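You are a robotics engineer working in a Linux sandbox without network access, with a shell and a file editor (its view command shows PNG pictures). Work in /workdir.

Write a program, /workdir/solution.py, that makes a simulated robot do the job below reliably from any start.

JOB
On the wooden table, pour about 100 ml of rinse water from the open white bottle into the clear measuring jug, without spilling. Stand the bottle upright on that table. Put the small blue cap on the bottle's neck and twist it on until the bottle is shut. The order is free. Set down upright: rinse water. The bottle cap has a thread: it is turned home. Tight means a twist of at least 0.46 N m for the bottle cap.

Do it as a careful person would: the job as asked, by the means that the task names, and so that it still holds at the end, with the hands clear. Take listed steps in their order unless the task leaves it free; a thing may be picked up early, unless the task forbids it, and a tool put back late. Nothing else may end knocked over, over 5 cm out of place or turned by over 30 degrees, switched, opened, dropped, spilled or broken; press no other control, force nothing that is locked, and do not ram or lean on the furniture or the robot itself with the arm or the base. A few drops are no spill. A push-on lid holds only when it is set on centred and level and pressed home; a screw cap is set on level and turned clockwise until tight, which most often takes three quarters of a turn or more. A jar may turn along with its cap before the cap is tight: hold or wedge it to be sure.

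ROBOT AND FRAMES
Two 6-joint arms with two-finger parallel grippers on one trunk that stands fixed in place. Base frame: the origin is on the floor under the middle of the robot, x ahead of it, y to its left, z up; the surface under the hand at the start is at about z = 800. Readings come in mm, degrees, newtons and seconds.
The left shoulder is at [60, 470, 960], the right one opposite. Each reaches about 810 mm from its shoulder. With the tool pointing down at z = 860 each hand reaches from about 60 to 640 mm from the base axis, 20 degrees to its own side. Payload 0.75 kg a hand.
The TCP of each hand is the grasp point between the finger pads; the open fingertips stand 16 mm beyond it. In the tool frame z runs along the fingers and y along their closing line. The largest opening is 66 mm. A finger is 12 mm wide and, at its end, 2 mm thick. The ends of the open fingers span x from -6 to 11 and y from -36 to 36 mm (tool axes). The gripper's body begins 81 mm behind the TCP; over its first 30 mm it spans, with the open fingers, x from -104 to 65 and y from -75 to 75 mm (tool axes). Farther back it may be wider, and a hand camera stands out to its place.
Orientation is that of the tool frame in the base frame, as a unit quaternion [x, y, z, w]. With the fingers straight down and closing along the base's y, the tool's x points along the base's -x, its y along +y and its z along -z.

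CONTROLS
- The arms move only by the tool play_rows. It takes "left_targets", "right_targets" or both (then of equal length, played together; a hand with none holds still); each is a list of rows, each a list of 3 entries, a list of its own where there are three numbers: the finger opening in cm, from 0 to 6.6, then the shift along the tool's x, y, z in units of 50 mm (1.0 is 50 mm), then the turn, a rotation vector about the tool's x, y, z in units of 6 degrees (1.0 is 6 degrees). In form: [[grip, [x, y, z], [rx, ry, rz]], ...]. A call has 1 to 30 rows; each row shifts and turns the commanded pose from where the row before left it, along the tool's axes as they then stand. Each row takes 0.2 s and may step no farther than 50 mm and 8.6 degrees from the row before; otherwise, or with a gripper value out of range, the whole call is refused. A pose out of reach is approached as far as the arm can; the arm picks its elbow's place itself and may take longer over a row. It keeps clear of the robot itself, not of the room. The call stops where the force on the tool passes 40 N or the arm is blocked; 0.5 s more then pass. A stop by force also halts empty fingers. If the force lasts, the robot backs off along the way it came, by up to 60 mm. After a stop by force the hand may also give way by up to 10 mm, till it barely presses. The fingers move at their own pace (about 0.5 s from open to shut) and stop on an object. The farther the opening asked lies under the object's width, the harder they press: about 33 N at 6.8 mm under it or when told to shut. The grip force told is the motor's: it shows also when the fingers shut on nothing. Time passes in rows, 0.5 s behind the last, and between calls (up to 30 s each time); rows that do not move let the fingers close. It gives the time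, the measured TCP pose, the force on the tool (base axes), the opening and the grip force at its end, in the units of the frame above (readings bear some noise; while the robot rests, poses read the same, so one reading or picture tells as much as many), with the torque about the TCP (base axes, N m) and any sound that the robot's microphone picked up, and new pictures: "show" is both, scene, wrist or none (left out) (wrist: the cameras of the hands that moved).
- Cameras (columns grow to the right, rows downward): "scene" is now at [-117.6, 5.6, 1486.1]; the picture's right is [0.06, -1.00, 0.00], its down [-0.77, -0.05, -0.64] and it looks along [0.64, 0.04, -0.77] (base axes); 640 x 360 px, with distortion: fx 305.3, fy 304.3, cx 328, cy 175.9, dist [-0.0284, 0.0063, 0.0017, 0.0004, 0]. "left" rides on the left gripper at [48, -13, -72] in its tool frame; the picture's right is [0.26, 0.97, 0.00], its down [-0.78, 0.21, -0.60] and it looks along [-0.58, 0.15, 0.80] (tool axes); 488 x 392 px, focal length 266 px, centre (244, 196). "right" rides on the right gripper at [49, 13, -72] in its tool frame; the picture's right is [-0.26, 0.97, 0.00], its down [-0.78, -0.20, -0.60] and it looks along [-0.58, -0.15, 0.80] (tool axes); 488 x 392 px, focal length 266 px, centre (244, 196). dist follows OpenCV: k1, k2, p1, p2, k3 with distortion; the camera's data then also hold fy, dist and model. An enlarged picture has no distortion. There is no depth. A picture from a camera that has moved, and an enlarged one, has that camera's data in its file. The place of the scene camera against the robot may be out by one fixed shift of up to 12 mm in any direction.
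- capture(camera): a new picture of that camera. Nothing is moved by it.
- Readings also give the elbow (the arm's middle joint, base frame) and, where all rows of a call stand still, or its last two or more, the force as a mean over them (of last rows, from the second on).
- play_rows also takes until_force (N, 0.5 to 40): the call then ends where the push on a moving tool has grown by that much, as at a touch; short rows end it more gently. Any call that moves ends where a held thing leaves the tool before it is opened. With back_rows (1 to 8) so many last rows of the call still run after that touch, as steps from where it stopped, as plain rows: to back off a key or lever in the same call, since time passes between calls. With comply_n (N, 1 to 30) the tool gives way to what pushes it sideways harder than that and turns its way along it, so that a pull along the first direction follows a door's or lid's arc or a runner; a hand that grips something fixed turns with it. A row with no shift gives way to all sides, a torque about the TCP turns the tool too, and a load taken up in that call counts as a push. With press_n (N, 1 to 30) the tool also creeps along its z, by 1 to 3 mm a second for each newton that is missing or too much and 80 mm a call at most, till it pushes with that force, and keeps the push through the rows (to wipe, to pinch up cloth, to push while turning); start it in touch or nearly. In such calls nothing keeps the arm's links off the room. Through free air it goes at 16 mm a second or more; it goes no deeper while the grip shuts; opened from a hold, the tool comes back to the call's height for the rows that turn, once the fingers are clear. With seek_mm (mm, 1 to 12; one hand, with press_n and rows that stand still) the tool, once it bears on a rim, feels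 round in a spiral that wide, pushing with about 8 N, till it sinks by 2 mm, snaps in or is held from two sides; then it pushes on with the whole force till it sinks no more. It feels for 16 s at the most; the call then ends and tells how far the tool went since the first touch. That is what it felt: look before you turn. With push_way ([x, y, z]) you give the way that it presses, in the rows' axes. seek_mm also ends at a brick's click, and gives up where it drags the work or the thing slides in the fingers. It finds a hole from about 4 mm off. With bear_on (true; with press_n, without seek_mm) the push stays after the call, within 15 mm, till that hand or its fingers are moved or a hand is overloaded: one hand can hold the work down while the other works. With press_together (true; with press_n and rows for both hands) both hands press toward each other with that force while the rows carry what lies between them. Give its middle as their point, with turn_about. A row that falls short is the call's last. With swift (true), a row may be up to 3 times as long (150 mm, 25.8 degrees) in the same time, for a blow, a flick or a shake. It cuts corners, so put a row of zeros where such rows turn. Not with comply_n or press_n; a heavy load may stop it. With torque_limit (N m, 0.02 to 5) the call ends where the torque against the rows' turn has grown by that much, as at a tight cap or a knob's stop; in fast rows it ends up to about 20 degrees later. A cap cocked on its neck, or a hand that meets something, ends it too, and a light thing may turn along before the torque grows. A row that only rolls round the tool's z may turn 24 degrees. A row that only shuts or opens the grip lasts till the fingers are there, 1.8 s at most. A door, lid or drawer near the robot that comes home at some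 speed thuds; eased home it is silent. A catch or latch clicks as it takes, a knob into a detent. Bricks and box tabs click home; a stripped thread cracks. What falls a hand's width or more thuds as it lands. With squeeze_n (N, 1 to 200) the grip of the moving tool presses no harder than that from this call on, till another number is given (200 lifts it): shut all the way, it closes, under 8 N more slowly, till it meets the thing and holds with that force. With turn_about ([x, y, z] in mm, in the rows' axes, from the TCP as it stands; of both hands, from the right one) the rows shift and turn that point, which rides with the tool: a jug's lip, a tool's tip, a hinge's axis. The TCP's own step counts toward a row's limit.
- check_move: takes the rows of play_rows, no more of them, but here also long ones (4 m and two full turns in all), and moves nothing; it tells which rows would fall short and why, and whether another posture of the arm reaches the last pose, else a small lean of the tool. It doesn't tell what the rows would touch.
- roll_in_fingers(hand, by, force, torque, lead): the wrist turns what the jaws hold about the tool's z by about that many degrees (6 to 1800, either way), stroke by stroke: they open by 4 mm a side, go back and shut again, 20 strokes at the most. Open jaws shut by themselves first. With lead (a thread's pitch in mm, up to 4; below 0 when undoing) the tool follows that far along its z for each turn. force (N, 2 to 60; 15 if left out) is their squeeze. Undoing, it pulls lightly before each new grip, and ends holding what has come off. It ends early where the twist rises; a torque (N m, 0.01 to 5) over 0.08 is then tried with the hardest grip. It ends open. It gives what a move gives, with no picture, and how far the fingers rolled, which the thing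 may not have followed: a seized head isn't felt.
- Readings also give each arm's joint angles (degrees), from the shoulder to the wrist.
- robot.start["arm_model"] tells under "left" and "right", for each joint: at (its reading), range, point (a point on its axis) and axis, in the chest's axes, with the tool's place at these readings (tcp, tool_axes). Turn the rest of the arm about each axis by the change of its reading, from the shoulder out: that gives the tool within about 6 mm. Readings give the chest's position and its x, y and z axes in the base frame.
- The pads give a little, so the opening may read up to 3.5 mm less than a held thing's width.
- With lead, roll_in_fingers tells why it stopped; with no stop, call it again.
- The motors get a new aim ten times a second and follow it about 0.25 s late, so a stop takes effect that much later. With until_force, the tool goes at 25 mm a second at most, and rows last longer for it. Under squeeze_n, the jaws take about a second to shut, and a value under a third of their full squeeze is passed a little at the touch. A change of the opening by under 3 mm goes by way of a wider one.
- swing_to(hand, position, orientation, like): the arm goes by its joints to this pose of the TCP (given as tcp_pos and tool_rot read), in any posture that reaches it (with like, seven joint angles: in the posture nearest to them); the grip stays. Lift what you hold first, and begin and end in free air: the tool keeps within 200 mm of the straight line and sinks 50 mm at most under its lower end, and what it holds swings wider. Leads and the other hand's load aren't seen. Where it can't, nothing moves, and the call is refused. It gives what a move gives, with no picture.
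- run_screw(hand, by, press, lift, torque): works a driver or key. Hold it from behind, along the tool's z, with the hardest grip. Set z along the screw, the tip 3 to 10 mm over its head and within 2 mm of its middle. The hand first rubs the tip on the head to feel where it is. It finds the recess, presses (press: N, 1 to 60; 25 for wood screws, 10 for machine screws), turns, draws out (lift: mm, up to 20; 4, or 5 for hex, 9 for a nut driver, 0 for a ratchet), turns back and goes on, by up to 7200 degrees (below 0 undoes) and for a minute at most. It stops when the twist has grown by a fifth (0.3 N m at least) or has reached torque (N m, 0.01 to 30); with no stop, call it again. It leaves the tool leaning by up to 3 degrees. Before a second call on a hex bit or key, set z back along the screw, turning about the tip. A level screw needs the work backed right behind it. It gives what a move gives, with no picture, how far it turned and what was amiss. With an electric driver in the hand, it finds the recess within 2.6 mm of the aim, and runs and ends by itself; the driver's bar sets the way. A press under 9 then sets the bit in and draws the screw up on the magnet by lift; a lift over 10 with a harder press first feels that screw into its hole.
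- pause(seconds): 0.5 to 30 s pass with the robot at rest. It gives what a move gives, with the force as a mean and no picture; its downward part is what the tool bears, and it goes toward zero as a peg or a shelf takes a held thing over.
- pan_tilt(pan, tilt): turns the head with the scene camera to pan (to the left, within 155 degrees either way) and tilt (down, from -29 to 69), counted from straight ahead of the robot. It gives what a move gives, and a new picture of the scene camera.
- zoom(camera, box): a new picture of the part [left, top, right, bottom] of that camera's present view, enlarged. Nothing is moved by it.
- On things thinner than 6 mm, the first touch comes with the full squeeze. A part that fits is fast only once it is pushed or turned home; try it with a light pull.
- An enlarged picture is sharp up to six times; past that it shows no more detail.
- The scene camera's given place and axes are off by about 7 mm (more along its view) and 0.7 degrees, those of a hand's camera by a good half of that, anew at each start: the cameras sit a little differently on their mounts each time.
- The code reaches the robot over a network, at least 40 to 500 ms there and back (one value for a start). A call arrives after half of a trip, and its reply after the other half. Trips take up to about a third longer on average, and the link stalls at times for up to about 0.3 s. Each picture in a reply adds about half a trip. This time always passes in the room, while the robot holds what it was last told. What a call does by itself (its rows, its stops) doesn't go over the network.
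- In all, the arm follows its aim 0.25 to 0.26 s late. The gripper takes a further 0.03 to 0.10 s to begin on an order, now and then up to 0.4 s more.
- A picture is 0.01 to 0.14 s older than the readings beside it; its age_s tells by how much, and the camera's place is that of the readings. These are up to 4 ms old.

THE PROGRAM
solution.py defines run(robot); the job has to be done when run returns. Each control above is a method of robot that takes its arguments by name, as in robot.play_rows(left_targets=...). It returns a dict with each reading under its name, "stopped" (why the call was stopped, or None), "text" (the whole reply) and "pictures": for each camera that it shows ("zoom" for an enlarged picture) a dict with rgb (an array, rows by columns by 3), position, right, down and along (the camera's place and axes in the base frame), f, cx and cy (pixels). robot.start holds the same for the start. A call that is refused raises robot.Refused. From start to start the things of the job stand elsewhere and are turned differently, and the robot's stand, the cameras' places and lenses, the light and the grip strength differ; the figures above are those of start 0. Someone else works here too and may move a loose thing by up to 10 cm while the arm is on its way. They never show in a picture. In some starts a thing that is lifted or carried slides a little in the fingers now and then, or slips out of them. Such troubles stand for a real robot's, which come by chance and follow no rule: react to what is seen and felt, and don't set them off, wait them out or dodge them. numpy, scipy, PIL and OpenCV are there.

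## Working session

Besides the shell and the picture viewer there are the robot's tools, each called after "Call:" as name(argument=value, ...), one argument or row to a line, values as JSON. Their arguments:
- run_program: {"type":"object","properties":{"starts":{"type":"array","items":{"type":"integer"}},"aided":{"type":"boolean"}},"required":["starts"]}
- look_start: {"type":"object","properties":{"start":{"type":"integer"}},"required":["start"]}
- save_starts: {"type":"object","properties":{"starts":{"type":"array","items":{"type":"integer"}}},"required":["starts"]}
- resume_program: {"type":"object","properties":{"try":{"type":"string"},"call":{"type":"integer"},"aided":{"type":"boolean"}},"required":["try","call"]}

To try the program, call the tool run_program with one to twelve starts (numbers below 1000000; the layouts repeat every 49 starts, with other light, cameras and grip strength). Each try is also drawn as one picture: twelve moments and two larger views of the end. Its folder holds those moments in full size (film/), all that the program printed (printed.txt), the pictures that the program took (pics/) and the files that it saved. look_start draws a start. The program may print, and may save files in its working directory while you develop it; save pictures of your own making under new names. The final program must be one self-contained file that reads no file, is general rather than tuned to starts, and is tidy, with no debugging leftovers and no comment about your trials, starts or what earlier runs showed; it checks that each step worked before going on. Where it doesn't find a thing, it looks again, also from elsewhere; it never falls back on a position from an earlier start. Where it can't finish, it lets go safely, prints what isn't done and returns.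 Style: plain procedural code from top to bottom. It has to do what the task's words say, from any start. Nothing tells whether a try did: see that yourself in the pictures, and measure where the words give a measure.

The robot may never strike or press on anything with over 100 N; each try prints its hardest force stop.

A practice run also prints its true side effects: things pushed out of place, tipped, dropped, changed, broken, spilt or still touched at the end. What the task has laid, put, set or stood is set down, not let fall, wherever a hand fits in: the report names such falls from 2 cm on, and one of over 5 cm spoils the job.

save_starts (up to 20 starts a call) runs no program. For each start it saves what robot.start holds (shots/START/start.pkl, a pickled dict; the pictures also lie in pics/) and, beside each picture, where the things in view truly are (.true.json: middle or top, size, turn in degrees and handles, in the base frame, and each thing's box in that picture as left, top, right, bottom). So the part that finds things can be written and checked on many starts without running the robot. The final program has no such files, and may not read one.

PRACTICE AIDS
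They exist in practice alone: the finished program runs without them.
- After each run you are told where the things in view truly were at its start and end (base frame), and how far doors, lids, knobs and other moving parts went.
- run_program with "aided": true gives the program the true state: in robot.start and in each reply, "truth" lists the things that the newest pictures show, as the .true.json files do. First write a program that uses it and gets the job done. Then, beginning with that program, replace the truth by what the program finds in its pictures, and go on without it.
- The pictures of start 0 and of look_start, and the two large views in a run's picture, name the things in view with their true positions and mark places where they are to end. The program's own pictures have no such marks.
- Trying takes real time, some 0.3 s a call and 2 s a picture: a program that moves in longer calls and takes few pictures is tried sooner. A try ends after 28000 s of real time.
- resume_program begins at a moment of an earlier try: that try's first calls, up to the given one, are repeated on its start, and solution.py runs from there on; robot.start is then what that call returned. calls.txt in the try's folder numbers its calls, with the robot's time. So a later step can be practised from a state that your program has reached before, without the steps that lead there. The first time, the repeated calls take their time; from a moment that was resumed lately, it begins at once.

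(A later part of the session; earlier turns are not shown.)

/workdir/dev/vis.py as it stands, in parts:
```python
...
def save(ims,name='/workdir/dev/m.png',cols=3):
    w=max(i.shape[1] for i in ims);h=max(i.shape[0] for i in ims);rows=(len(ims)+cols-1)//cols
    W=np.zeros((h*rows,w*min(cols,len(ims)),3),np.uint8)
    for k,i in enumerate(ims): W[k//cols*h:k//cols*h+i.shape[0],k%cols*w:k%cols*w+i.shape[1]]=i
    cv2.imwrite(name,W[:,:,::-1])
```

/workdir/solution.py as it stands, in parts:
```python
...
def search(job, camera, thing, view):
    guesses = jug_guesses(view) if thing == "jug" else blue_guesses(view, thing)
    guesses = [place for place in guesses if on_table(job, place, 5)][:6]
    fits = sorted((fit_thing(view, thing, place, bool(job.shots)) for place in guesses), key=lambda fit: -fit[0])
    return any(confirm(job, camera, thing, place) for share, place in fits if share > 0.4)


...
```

View /workdir/dev/m072_end.png

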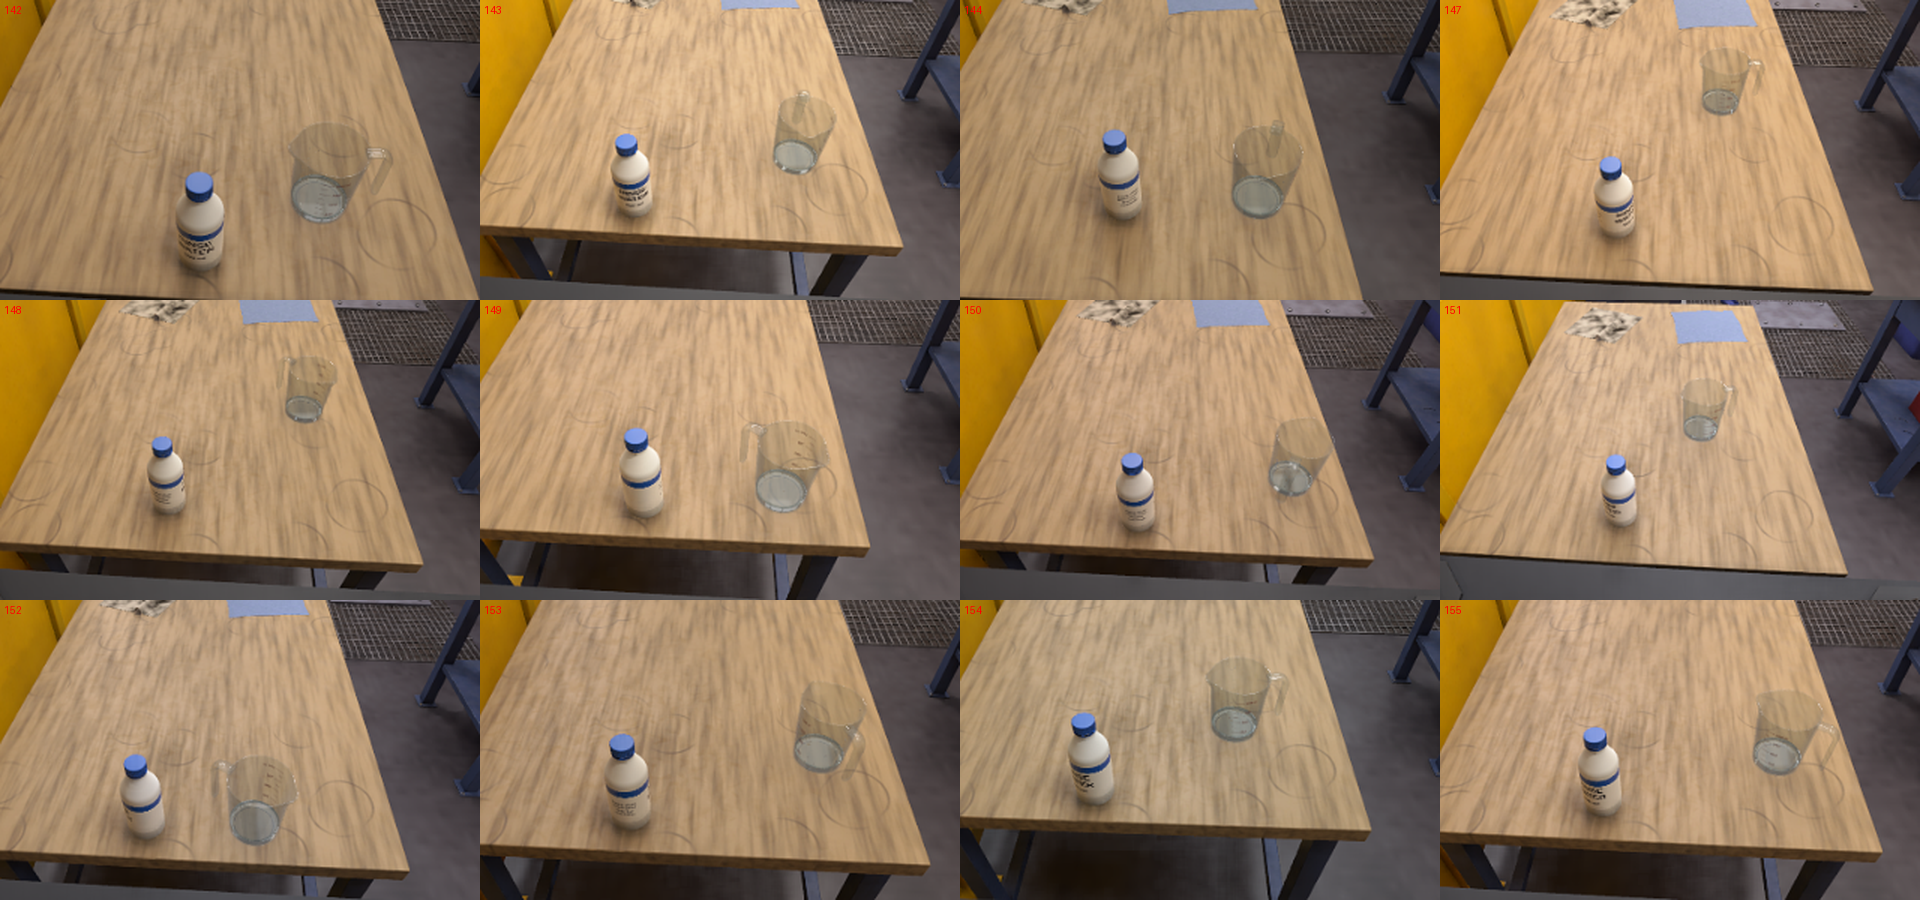

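View /workdir/dev/m072_cap.png

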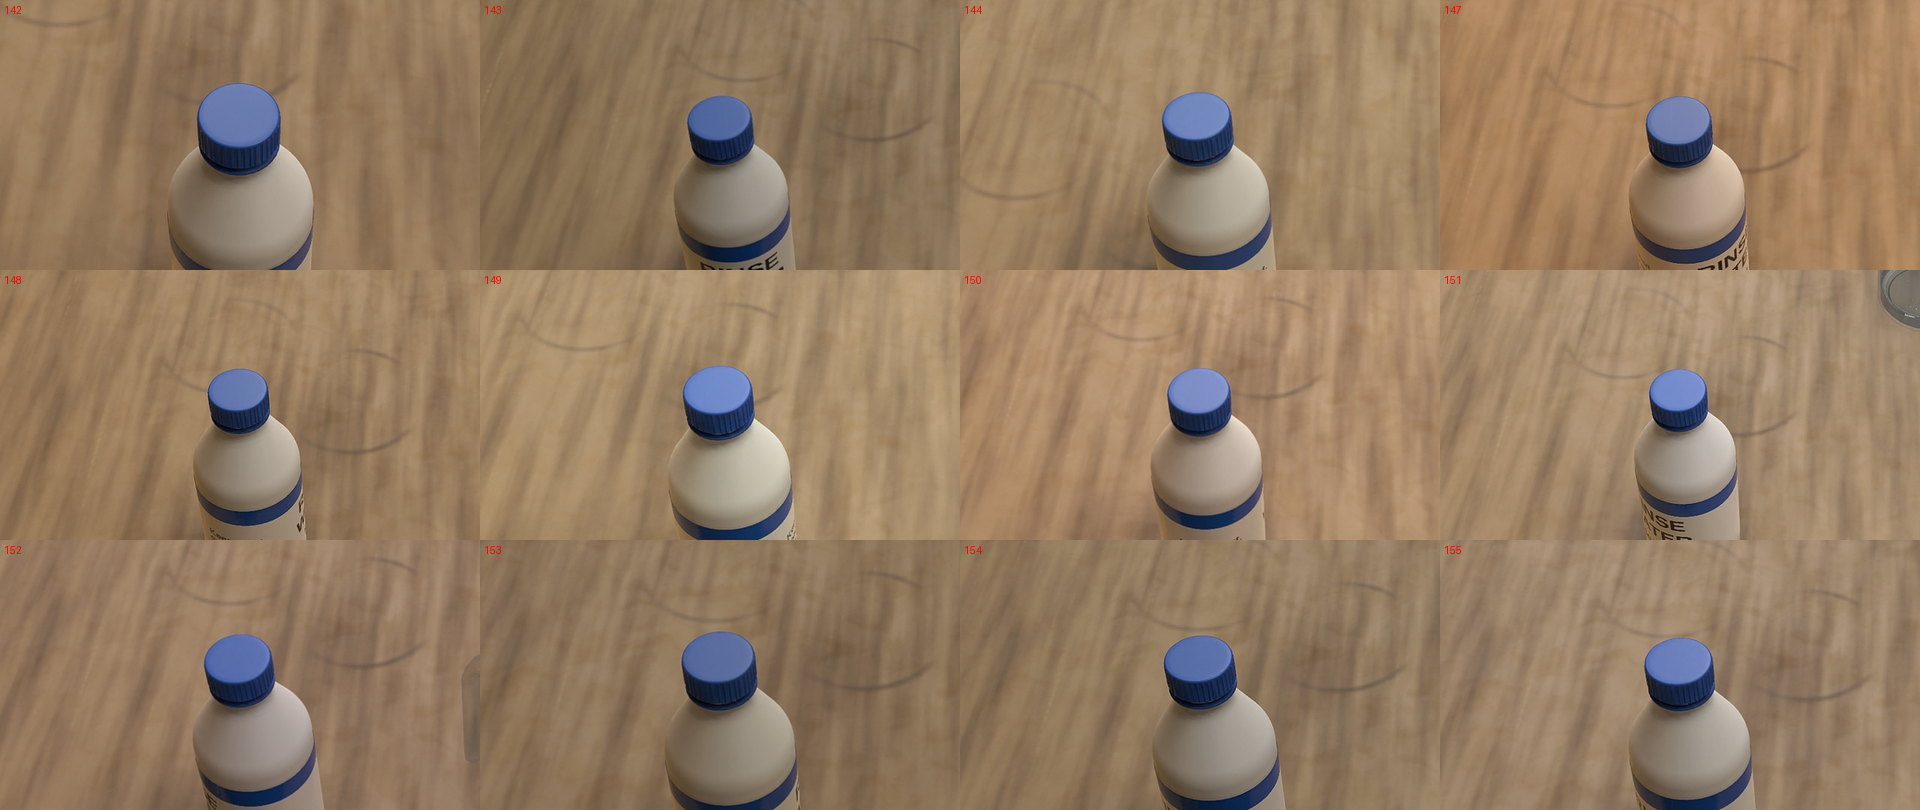

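```bash
cd /workdir; cat dev/p8_pour.py; cat runs/072_start149/pics/$(ls runs/072_start149/pics | grep json | tail -1)
```

```text
# ---------------------------------------------------------------- handling the bottle

def rise_clear(job, hand):
    """Open the hand, and lift it above everything on the table."""
    job.arms[hand].mouth = job.arms[hand].cap = None
    set_grip(job, hand, WIDE_OPEN)
    tcp, axes = tool_pose(job, hand)
    if axes[2, 2] < -0.5:
        clear = tcp + Z * 40
        high = np.r_[tcp[:2], max(TABLE + OVER_NECK, clear[2])] - toward(heading(tcp - SHOULDER[hand])) * 80
    else:
        clear = np.r_[tcp[:2], max(TABLE + OVER_MOUTH, tcp[2])]
        high = np.r_[tcp[:2], TABLE + HIGH] - toward(heading(axes[:, 2])) * 40
    withdraw(job, hand, [(clear, axes)], mm=12, free=False)
    withdraw(job, hand, [(high, axes)])


def reach_round_bottle(job, hand, yaw, height):
    """Come down on the bottle, watching it, until the fingers are round it at a height. False if things have moved."""
    arm, axes = job.arms[hand], from_side(yaw)
    travel(job, hand, posture(hand, *side_approach(job.places["bottle"], yaw)[0]))
    if has_moved(job, "jug") or has_moved(job, "cap"):
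        return False
    mouth = sight(job, hand, "bottle", np.r_[job.places["bottle"][:2], arm.table + BOTTLE_HEIGHT], 0.5)
    if mouth is None:
        return False
    for level, within in ((OVER_MOUTH, 3.0), (NECK_GRIP, 1.5)):
        goal = mouth + Z * (level - BOTTLE_HEIGHT)
        glide(job, hand, [(goal, axes)], mm=15)
        settle(job, hand, goal, axes, within)
        mouth = sight(job, hand, "bottle", mouth, 2.0)
        if mouth is None:
            rise_clear(job, hand)
            return False
    job.places["bottle"], arm.table = np.r_[mouth[:2], TABLE], mouth[2] - BOTTLE_HEIGHT
    for level in (NECK_GRIP + height) / 2, height:
        settle(job, hand, mouth + Z * (level - BOTTLE_HEIGHT), axes, 1.2, tries=5)
    return True


def slide_in_fingers(job, hand):
    """Note where the bottle now sits in the hand. Returns how far it has slid down."""
    arm = job.arms[hand]
    tcp, axes = tool_pose(job, hand)
    guess = arm.mouth * X
    view = look_at(job, hand, tcp + axes @ (guess - X * 18), 42)
    view = placed(view, HELD_AXES.T @ (arm.eye - guess), HELD_AXES.T @ arm.eye_axes)
    pose, share = best_fit(view, held_ring_edges, [[0, 0, -slide, 0, 0] for slide in (0, 14)], [0.5, 1.5, 10, 0.5, 0.5],
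                           (12, 4, 1.5, 0.7))
    keep('held', hand, view, pose, share)
    if share > 0.4:
        arm.mouth = guess + HELD_AXES @ pose[:3]
    else:
        wait(job, 0.5)
        if opening(job, hand) < 29:
            # The fingers are on the very rim.
            arm.mouth = -3 * X
    log('  in hand', hand, round(share, 2), pose.round(1), 'slide', round(HELD_MOUTH[0] - arm.mouth[0], 1), 'opening', opening(job, hand), job.now['clock'])
    return HELD_MOUTH[0] - arm.mouth[0]


def held_at(job, hand, yaw, lift):
    """The tool pose that holds the bottle upright, so far above its place on the table."""
    arm = job.arms[hand]
    return carry_pose(np.r_[job.places["bottle"][:2], arm.table], yaw, lift, arm.mouth)


def set_down(job, hand):
    """Lower the bottle, upright, until the table bears it, and let go."""
    yaw = heading(tool_pose(job, hand)[1][:, 2])
    if tool_pose(job, hand)[0][2] > held_at(job, hand, yaw, 12)[0][2]:
        glide(job, hand, [held_at(job, hand, yaw, 9)], mm=8)
        settle(job, hand, *held_at(job, hand, yaw, 8), 3.0, tries=3)
    for depth in (6, 11, 16, 21):
        stopped = glide(job, hand, [held_at(job, hand, yaw, -depth)], mm=4, free=False)
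        above = tool_pose(job, hand)[0][2] - held_at(job, hand, yaw, 0)[0][2]
        log('  down', depth, round(above, 1))
        if stopped or above + depth > 8 and above < 4:
            break
    rise_clear(job, hand)


def haul(job, hand, pose, mm, **options):
    """Move the held bottle to a pose. Returns whether the arm got through.

    The strain of a stretched arm reads as a push, the more so at speed: it goes slowly, and slower still after a stop.
    """
    paces = (5 if strength(hand, *tool_pose(job, hand)) < 1 else mm, 4, 3, 3, 3, 3)
    return not all(glide(job, hand, [pose], mm=pace, degrees=4, **options) for pace in paces)


def carry_on(job, plan):
    """Carry the held bottle low over the table, in stages. False if it slid or got stuck, and was set down again.

    Where the arm is too far stretched to lift the bottle, it trails lightly on the table.
    """
    hand, start = plan.hand, job.places["bottle"]
    stages = int(distance(start, plan.end.place) / 100) + 1
    for stage in range(stages + 1):
        job.places["bottle"] = start + (plan.end.place - start) * stage / stages
        tcp, axes = held_at(job, hand, plan.grip.yaw + (plan.end.yaw - plan.grip.yaw) * stage / stages, CARRY_LIFT)
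        lifted = strength(hand, tcp, axes) > CAN_LIFT
        for attempt in range(3):
            arrived = haul(job, hand, (tcp, axes), 15 if stage and not attempt else 8, free=lifted)
            log('  carried', stage, lifted, (tool_pose(job, hand)[0] - tcp).round(1))
            if slide_in_fingers(job, hand) > 8 or not arrived:
                job.places["bottle"] = np.r_[tool_pose(job, hand)[0][:2], TABLE]
                set_down(job, hand)
                return False
            if not lifted or tool_pose(job, hand)[0][2] > tcp[2] - 6:
                break
    return True


def carry(job, plan):
    """Pick the bottle up by its neck and carry it as planned. False if it is not held at the end."""
    hand = plan.hand
    if not reach_round_bottle(job, hand, plan.grip.yaw, NECK_GRIP):
        return False
    set_grip(job, hand, 0)
    log('gripped', hand, opening(job, hand), job.now[hand + '_grasp_force'], job.now['clock'])
    if 28.5 < opening(job, hand) < 32.5:
        job.arms[hand].mouth = HELD_MOUTH
        if abs(slide_in_fingers(job, hand)) <= 3 and not has_moved(job, "jug"):
            return carry_on(job, plan)
    rise_clear(job, hand)
    return False


def improve_place(job, merit):
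    """Move the bottle if its place has little merit (0 to 1) and there is a better one. Returns whether it tried."""
    start = job.places["bottle"]
    present = merit(start)
    if present > 0.3:
        return False
    grips = {hand: side_grips(job, hand, start) for hand in HANDS}
    plan = plan_move(job, grips, lambda place: merit(place) if distance(place, start) > 25 else 0.0)
    if max(plan.ease, present) <= 0:
        plan = plan_move(job, grips, lambda place: (distance(start, MIDWAY) - distance(place, MIDWAY) - 30) / 150)
    log('move', present, plan)
    if plan.ease > 1.5 * present and carry(job, plan):
        set_down(job, plan.hand)
    return plan.ease > 1.5 * present


# ---------------------------------------------------------------- pouring

LEAST_ML, WANTED_ML, MOST_ML = 93.0, 100.0, 115.0
# The bottle sags differently in each grip, so a new grip starts at a tilt at which no grip gives too much.
FIRST_TILT, SAFE_TILT = 81.5, 82.6
SHOT_SECONDS, MOST_SHOTS = 3.0, 24
# The bottle gives so much for each further degree of tilt, and so much more whenever it is tilted again.
ML_PER_DEGREE, ML_PER_SHOT = 15.0, 8.5


def measure_shot(job, camera):
    """Note what the jug holds after the last shot, once the water is still. False if the camera does not show it."""
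    readings = []
    for count in range(6):
        wait(job, 1.5)
        jug = job.places["jug"]
        view = look_at(job, camera, jug + Z * 10, 65)
        share, _, ml = fit_water(view, jug)
        log('  level', camera, _.round(1), round(ml, 1), round(share, 2), job.now['clock'])
        keep('level', camera, view, jug, _, share, ml)
        if share > 0.5:
            readings.append(max(ml, 0))
        elif fit_jug_foot(view, jug)[0] > 0.7:
            readings.append(0)
        if len(readings) > 1 and abs(readings[-1] - readings[-2]) < 3 or count == 2 and not readings:
            break
    if readings:
        job.shots[-1].ml = np.mean(readings[-2:])
    log('SHOT', job.shots)
    return bool(readings)


def enough_poured(job):
    return bool(job.shots) and (job.shots[-1].ml or 0) > LEAST_ML


def next_tilt(shots):
    """The tilt for the next shot, from what the last ones left in the jug."""
    if not shots:
        return FIRST_TILT
    last = shots[-1]
    if last.cut_short:
        return last.tilt
    was_dry = len(shots) > 1 and last.ml < shots[-2].ml + 3
    more = (WANTED_ML - last.ml - ML_PER_SHOT) / ML_PER_DEGREE
    return min(last.tilt + np.clip(more, 0.7 if was_dry else 0.1, 3.8), STEEPEST[2])


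def tilt_of(job, hand):
    return np.degrees(np.arccos(tool_pose(job, hand)[1][2, 0]))


def pour_shot(job, hand, sense, tilt):
    """Roll the bottle to a tilt for a moment, or only until the fingers feel it slide."""
    width = opening(job, hand)
    roll(job, hand, sense * (tilt_of(job, hand) - tilt), 2.0)
    end = job.now["clock"] + SHOT_SECONDS
    while job.now["clock"] < end and opening(job, hand) > width - 0.6:
        log('    at', round(tilt_of(job, hand), 2), opening(job, hand), job.now['clock'])
        if tilt_of(job, hand) < tilt - 0.25:
            roll(job, hand, sense * (tilt_of(job, hand) - tilt) * 0.6)
        else:
            wait(job, 0.5)
    log('  tilted', round(tilt, 2), round(tilt_of(job, hand), 2), (tool_pose(job, hand)[0] - job.places['jug']).round(1), width, opening(job, hand), job.now['clock'])
    job.shots.append(SimpleNamespace(tilt=tilt_of(job, hand), cut_short=job.now["clock"] < end, ml=None))
    roll(job, hand, sense * (tilt_of(job, hand) - WAITING[2]), 4.0)


def swing_bottle(job, hand, poses):
    """Move the held bottle through poses between its place and the jug."""
    for pose in poses:
        if not haul(job, hand, pose, 11):
            raise GiveUp(f"the {hand} arm was blocked")
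        log('  swung', (tool_pose(job, hand)[0] - pose[0]).round(1), job.now[hand + '_contact_force'])


def draw_back(job, hand, plan, halfway):
    """Bring the tilted bottle back from the jug to its place, upright.

    The shoulder of a stretched arm cannot lift it. There the wrist alone swivels it closer first.
    """
    tcp, axes = tool_pose(job, hand)
    wrist, upright = tcp - axes[:, 2] * WRIST_TO_TCP, held_at(job, hand, plan.yaw, CARRY_LIFT)
    turns = [turn(Z * -plan.sense * 33 * t) @ axes @ turn(Z * plan.sense * 27 * t) for t in eased(9)]
    swivel = [(wrist + turned[:, 2] * WRIST_TO_TCP, turned) for turned in turns]
    log('  draw back', round(strength(hand, tcp, axes), 2), ease(job, hand, swivel[4:] + [upright], posts_but(job.places, "bottle"), job.arms[hand].mouth, other_balls(job, hand)))
    if strength(hand, tcp, axes) < 0.9 and ease(job, hand, swivel[4:] + [upright], posts_but(job.places, "bottle"),
                                                job.arms[hand].mouth, other_balls(job, hand)) > 0:
        follow(job, hand, [joints(job, hand)] + [posture(hand, *pose) for pose in swivel])
    else:
        swing_bottle(job, hand, [halfway])
    swing_bottle(job, hand, [upright])


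def pour_shots(job, hand, plan, attempt):
    """Pour shot by shot until the jug holds enough, or until the grip or the jug has shifted."""
    jug, arm = job.places["jug"], job.arms[hand]

    def ready(most_slide, jug_must_show):
        return (slide_in_fingers(job, hand) < most_slide + attempt / 4 and (locate(job, "jug") or not jug_must_show)
                and distance(job.places["jug"], jug) < MOVED)

    travel(job, other(hand), plan.watching)
    if not ready(3.0, False):
        return
    halfway, waiting = pour_poses(np.r_[jug[:2], arm.table], plan, [HALFWAY, WAITING], arm.mouth)
    swing_bottle(job, hand, [halfway, waiting])
    settle(job, hand, *waiting, 7.0, tries=3)
    steepest = SAFE_TILT
    while not enough_poured(job) and len(job.shots) < MOST_SHOTS and ready(4.2, attempt % 2 == 0):
        pour_shot(job, hand, plan.sense, min(next_tilt(job.shots), steepest))
        steepest = STEEPEST[2]
        if not measure_shot(job, plan.watcher):
            break
    draw_back(job, hand, plan, halfway)


def pour_water(job):
    """Pour the water and stand the bottle down again, if possible where it can be capped."""
    for attempt in range(20):
        find(job, "bottle", "jug")
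        if job.shots and job.shots[-1].ml is None and not (
                measure_shot(job, "scene") or look_around(job, job.places["jug"], partial(measure_shot, job))):
            raise GiveUp("the water in the jug could not be measured")
        if enough_poured(job):
            return
        ways = {hand: pours(job, hand) for hand in HANDS}
        best = easiest(ways["left"] + ways["right"])
        if best.ease <= 0 or len(job.shots) >= MOST_SHOTS:
            break

        def plan_from(place):
            return easiest(best_carry(job, hand, side_grips(job, hand, place), ways[hand])
                           for hand in HANDS if ways[hand])

        if not improve_place(job, lambda place: plan_from(place).ease / best.ease):
            plan = plan_from(job.places["bottle"])
            log('pour plan', plan, job.now['clock'])
            if plan.ease <= 0:
                raise GiveUp("no hand can bring the bottle to the jug")
            if carry(job, plan):
                pour_shots(job, plan.hand, plan.end, attempt)
                park(job, [other(plan.hand)])
                if enough_poured(job):
                    return stand_for_capping(job, plan.hand, plan.end)
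                stand_clear_of_jug(job, plan.hand, plan.end)
    raise GiveUp("the water could not be poured into the jug")


def stand_clear_of_jug(job, hand, held):
    """Set the held bottle down where it is, or farther from the jug if that has been moved close to it."""
    jug, start = job.places["jug"], SimpleNamespace(place=held.place, yaw=held.yaw)
    end = SimpleNamespace(place=held.place + unit(held.place - jug) * max(UPRIGHT[0] - distance(held.place, jug), 0),
                          yaw=held.yaw)
    if distance(start.place, end.place) < MOVED or not on_table(job, end.place, 45):
        slide_in_fingers(job, hand)
        set_down(job, hand)
    elif carry_on(job, SimpleNamespace(hand=hand, grip=start, end=end)):
        set_down(job, hand)


def stand_for_capping(job, hand, held):
    """Set the held bottle down, at a place that suits the capping if the hand can reach one."""
    grip = SimpleNamespace(ease=1.0, place=held.place, yaw=held.yaw)
    plan = plan_move(job, {hand: [grip]}, lambda place: plan_capping(job, place).ease)
    log('stand', plan)
    if carry_on(job, plan if plan.ease > 0 else SimpleNamespace(hand=hand, grip=grip, end=grip)):
        set_down(job, hand)
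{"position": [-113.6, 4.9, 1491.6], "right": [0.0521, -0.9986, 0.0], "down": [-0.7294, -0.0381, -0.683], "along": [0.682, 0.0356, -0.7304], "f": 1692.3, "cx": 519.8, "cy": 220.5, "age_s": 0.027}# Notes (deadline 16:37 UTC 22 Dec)
```

```bash
cd /workdir; python3 - <<'E'
import glob
for r in sorted(glob.glob('runs/072_*')):
    L=[l.split() for l in open(r+'/calls.txt') if l[0].isdigit()]
    s=''.join({'play_rows':'.','zoom':'z','capture':'c','pause':'P','swing_to':'S','pan_tilt':'T'}.get(l[3],'?') for l in L)
    print(r[-3:],s)
E
```

```text
142 .SP.SPTzzzz..c...c..c..c...c..c...c...c...c..c..c..c..c...c.zzzzzzzzzzzzzz..zzzz.z.z.zz.z.z.z.z.z.zzz..zz.PPP.PzPzzz...P.PzPz...SP.z.z........SPzzz..zzz.z.z.........zzz..z..zz.....z..z..z....zz....z..................................SP......SPzzz
143 .SP.SPTzzzz..c..c..c..c...c..c...c...c..c..c..c...c..c...c.zzzzzzzzzz.zzz.z...z.zz.z.z.z.z..........SPzz..zzzzzzz..z..z.zz.z.z.z.z..zz..zz.PPP.PzPzzzz..PP.PzPz....SP.z.z.z.z........SPzzzz..zzzz..z...z......zzzzzzzz..z......zz...z..z..z....zz....z................................SP......SPzzz
144 .SP.SPTzzzz..c...c..c..c...c..c...c...c...c..c...c..c..c..c.zzzzzzzzzzzz..zzz.z...z...zz.z.z.z.z.z.zz..zz...P.PzPzzz..PP.PzPz...SP.z.z.z........SPzzz..zzzzzzz.z.z......zzz..z.zz....z..z..z.....zz....z................................SP......SPzzz
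147 .SP.SPTzzzz..c...c..c..c...c..c...c...c...c..c..c..c..c...c.zzzzzzzz.zzzzzzz.z..z........zz.z.z.z.z.z.SPz........SPzz.zzz.z....z...zzzzzz.z.z.z.zzz...zz.PP.PzPzzz..P.PzPzzzz.PP.PzPz...SP.z.z.z.z.z........SPzzz..zzzz.z...z........zzz...z......zz......z..z..z.zz....z................................SP......SPzzz
148 .SP.SPTzzzz..c...c..c..c...c..c...c...c...c..c..c...c..c...c.zzzzzzzz.zzz.z.z.....zzzzzz.z.z.z.z.z.SPz........SPzz.zzz.z....z.zzzzzz.z.z.z.zzz...zz.PPP.PzPzzz..PP.PzPz...SP.z.z.z.z.z........SPzzzzzzz.cz.SP..zzzzzzzz.z....z...........zzzz..z...zz....z..z.z....zz....z..............................SP......SPzzz
149 .SP.SPTzzzz..c..c..c..c...c..c...c...c...c..c..c..c..c..c.zzzzzzzzzzzz..zzz..z.....z.zz.z.z.......SPzzzzz..zzz.z.z.zz.z........SPzz..zzz.z.z....zz.z.z.z.zz..z...SPz........SPzz..zzzz.z..z...zz.z.z.z.zz..zz..PP.PzPzzzz...P.PzPz...SP.z........SPzzz.zzz.z...z.zz.z.z.z.z........SPzzz..zzzzzzz.z.z........zzzz...z......zz....z..z..z...zz....z.............................SP......SPzzz
150 .SP.SPTzzzz..c...c..c..c...c..c...c...c...c..c..c...c..c...c.zzzzzzzzzz.zzzzzzz.z.....z....zz.z.z......SPzzzz.zzzzzzz.z..z..zz.z.z.z.z.z.SPz........SPzz.zzz.z.z..zzzzzz.z.z.z.zz..zz.PPP.PzPzzzz.....PzPz...SP.z.z.z.z........SPzzz..zzzz.z...z.......zzz...z....zz.....z..z..z..zz....z..............................SP......SPzzz
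151 .SP.SPTzzzz..c...c..c..c...c..c...c...c...c..c..c..c..c...c.zzzzzzzz.zzz.z...z.zzzzzz.z.z.z.zzz...z...SPz.......SPzz.zzz.z....z.zzzzzz.z.z.z.zzz...zz..PP.PzPzzz..PP.PzPz...SP.z.z.z.z.......SPzzz..zzzz.z.......z...........zzz.z...zz....z..z..z........zz....z..............................SP......SPzzz
152 .SP.SPTzzzz..c...c..c..c...c..c...c...c...c..c..c..c..c...c.zzzzzzzzzz..zzz.z..z......zz.z.z.z.zz..zz.PPP.PzPzzz..PP.PzPz...SP.z.z........SPzzz..zzzzzzzz..z..z......zzz..z..zz...z..z..z.zz....z..............................SP......SPzzz
153 .SP.SPTzzzz..c..c..c..c...c..c...c...c...c..c..c...c..c...c.zzzzzzzzzz..zzz.z..z.zzzzzz.z.z.........SPzz..zzz.z..z....zzzzzz.z.z.z..zzzzzzz..zz.PPP.PzPzz....SPz.........SPzz..zzz.z..z..zzzzzz.z.z.z..zzzzzzz..zz.PPP.PzPzzz..PP.PzPz....SP.z.z.z.z.........SPzzz..zzzz.z..z..........zzzzzzzzzz.z....zz......z..z...z...zz....z.............................SP......SPzzz
154 .SP.SPTzzzz..c..c..c..c...c..c...c...c..c..c..c...c..c..c.zzzzzzzzzz.zzz.z.z...zz.z.z.z........SPzz.zzz..z.z.zzzzzz.z.z.z.z.zzz..zz.PPP.PzPzzz...P.PzPzzz...P.PzPz...SP.z.z.z.........SPzzz.zzz.z.z.zz.z.z.z........SPzzz..zzzz....z......z..........zzzzzzzzzz..z...zz.....z..z..z.....z...z....z................................SP......SPzzz
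155 .SP.SPTzzzz..c...c..c..c...c..c...c...c..c..c..c...c..c...c.zzzzzzzzzz..zzzzzzz.z.z...zz.z.z.z..zzzzzzz..zz.PPP.PzPzzz...P.PzPz....SP.z.z.z.z.........SPzzz.zzz..z..z.....zzzzzzz.z.zz...z..z..z..zz....z..............................SP.....SPzzz
```

```bash
cd /workdir; python3 - <<'E'
import glob, re, json
from PIL import Image, ImageDraw
tiles=[]
for r in sorted(glob.glob('runs/072_*')):
    L=[l.split() for l in open(r+'/calls.txt') if l[0].isdigit()]
    s=''.join({'play_rows':'.','zoom':'z','capture':'c','pause':'P','swing_to':'S','pan_tilt':'T'}.get(l[3],'?') for l in L)
    Z=sorted(glob.glob(r+'/pics/*_zoom.png'))
    print(r[-3:], s.count('z'), len(Z))
    ms=list(re.finditer(r'z\.{2,14}SP',s))
    for m in ms:
        k=s[:m.start()].count('z')
        if k<len(Z) and s[m.start()-1]!='P':
            tiles.append((r[-3:],L[m.start()][1],len(m.group())-3,Z[k]))
W,H=240,193
n=len(tiles); cols=8
M=Image.new('RGB',(W*cols,H*((n+cols-1)//cols)))
for i,(a,t,d,f) in enumerate(tiles):
    im=Image.open(f).convert('RGB').resize((W,H),Image.LANCZOS)
    D=ImageDraw.Draw(im); D.rectangle((0,0,130,14),fill=(0,0,0)); D.text((2,1),f'{a} t={t} d{d}',fill=(255,255,0))
    M.paste(im,(i%cols*W,i//cols*H))
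M.save('dev/m072_held.png'); print(n)
E
```

```text
142 67 67
143 87 87
144 68 68
147 90 90
148 95 95
149 121 121
150 103 103
151 86 86
152 64 64
153 122 122
154 103 103
155 74 74
23
```

View /workdir/dev/m072_held.png

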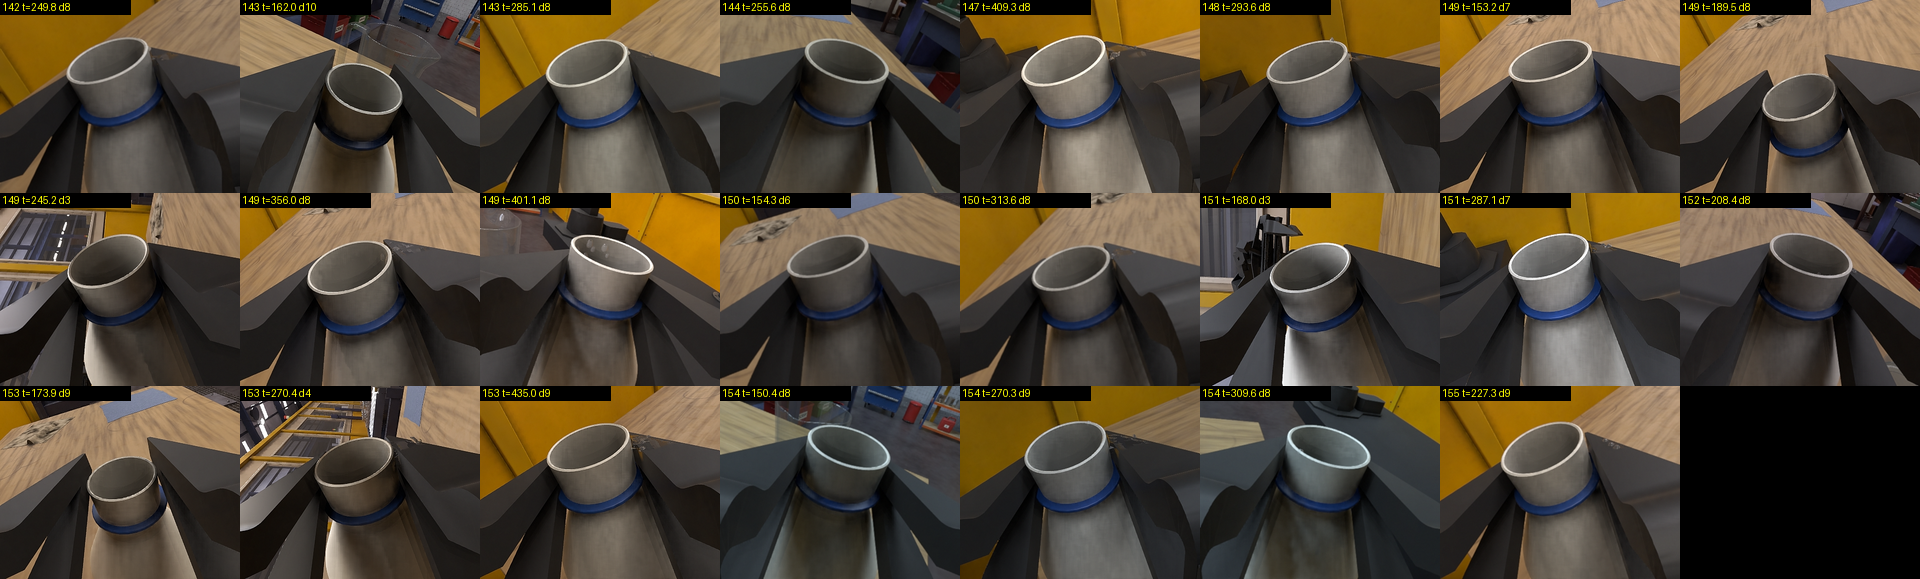

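```bash
cd /workdir; python3 - <<'E'
import glob, re, json
from PIL import Image, ImageDraw
tiles=[]
for n in (147,148,150):
    r=f'runs/072_start{n}'
    L=[l.split() for l in open(r+'/calls.txt') if l[0].isdigit()]
    s=''.join({'play_rows':'.','zoom':'z','capture':'c','pause':'P','swing_to':'S','pan_tilt':'T'}.get(l[3],'?') for l in L)
    Z=sorted(glob.glob(r+'/pics/*_zoom.png')); T=[l[1] for l in L if l[3]=='zoom']
    m=re.search(r'SPz\.{6,}SP',s); k=s[:m.start()].count('z')
    for j in range(k-6,k+1): tiles.append((n,T[j],Z[j]))
W,H=270,217; cols=7
M=Image.new('RGB',(W*cols,H*3))
for i,(a,t,f) in enumerate(tiles):
    im=Image.open(f).convert('RGB').resize((W,H),Image.LANCZOS)
    D=ImageDraw.Draw(im); D.rectangle((0,0,100,14),fill=(0,0,0)); D.text((2,1),f'{a} t={t}',fill=(255,255,0))
    M.paste(im,(i%cols*W,i//cols*H))
M.save('dev/m072_held2.png')
E
md5sum solution.py; grep -n -E "open\(|log\(|keep\(|checkpoint|truth|pickle" solution.py; grep -n "#" solution.py | grep -v -- "-----"
```

```text
925c05e8da8aab2ae6b4ac3b4355fa63  solution.py
491:    excess = np.log(np.maximum(view.soft[..., 2] - view.soft[..., 0], 0) + 10)
548:    shade = np.log(view.soft[..., 1] + 5)
759:    hue = np.diff(np.log(image + 3), axis=2)
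765:    shade, weight = np.log(image[..., 1] + 5), wood.astype(np.float32)
142:# A joint stays put while its aim lies within this many degrees of the point of balance.
461:# Shapes of the bottle have their origin in the middle of its mouth, that of the cap in its open side.
537:    # Glare on the surface and the faint foot of the jug itself have edges too, which would mislead the coarse search.
601:# Balls (x, y, z, radius) that wrap the gripper, in the tool frame; a finger's y counts from its pad.
606:# Upright cylinders (radius, height) that wrap each thing, the jug whichever way its handle points.
608:# What a hand has to stay clear of on its way: all that stands on the table, the trunk and the mast of the head.
749:# All joints but the last, which is turned so that the camera faces the table.
919:# The height and the radius of the ball that a close look at each thing takes in.
1023:# Heights of the TCP over the table, for a hand that comes from the side and for one that points down.
1026:# How far the tool can lean either way with its fingers at the table.
1029:# The axes of a bottle that is held from the side, and where its mouth is in a fresh grip, in the tool frame.
1032:# The mouth's distance from the jug's axis, its height and the bottle's tilt, on the way to the pour.
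1036:# A place that both hands reach with ease.
1227:            # A wrist that is turned back before the grip makes the cap's way through the air short.
1287:            # The fingers are on the very rim.
1375:# The bottle sags differently in each grip, so a new grip starts at a tilt at which no grip gives too much.
1378:# The bottle gives so much for each further degree of tilt, and so much more whenever it is tilted again.
1535:# How far below the rim the cap's open side is at least once the cap is seated.
1537:# Twists in N m: the one to stop at, and the least that counts as tight with the friction of the wrist in it.
1539:# A cap that gets tight within a smaller turn is cocked.
```

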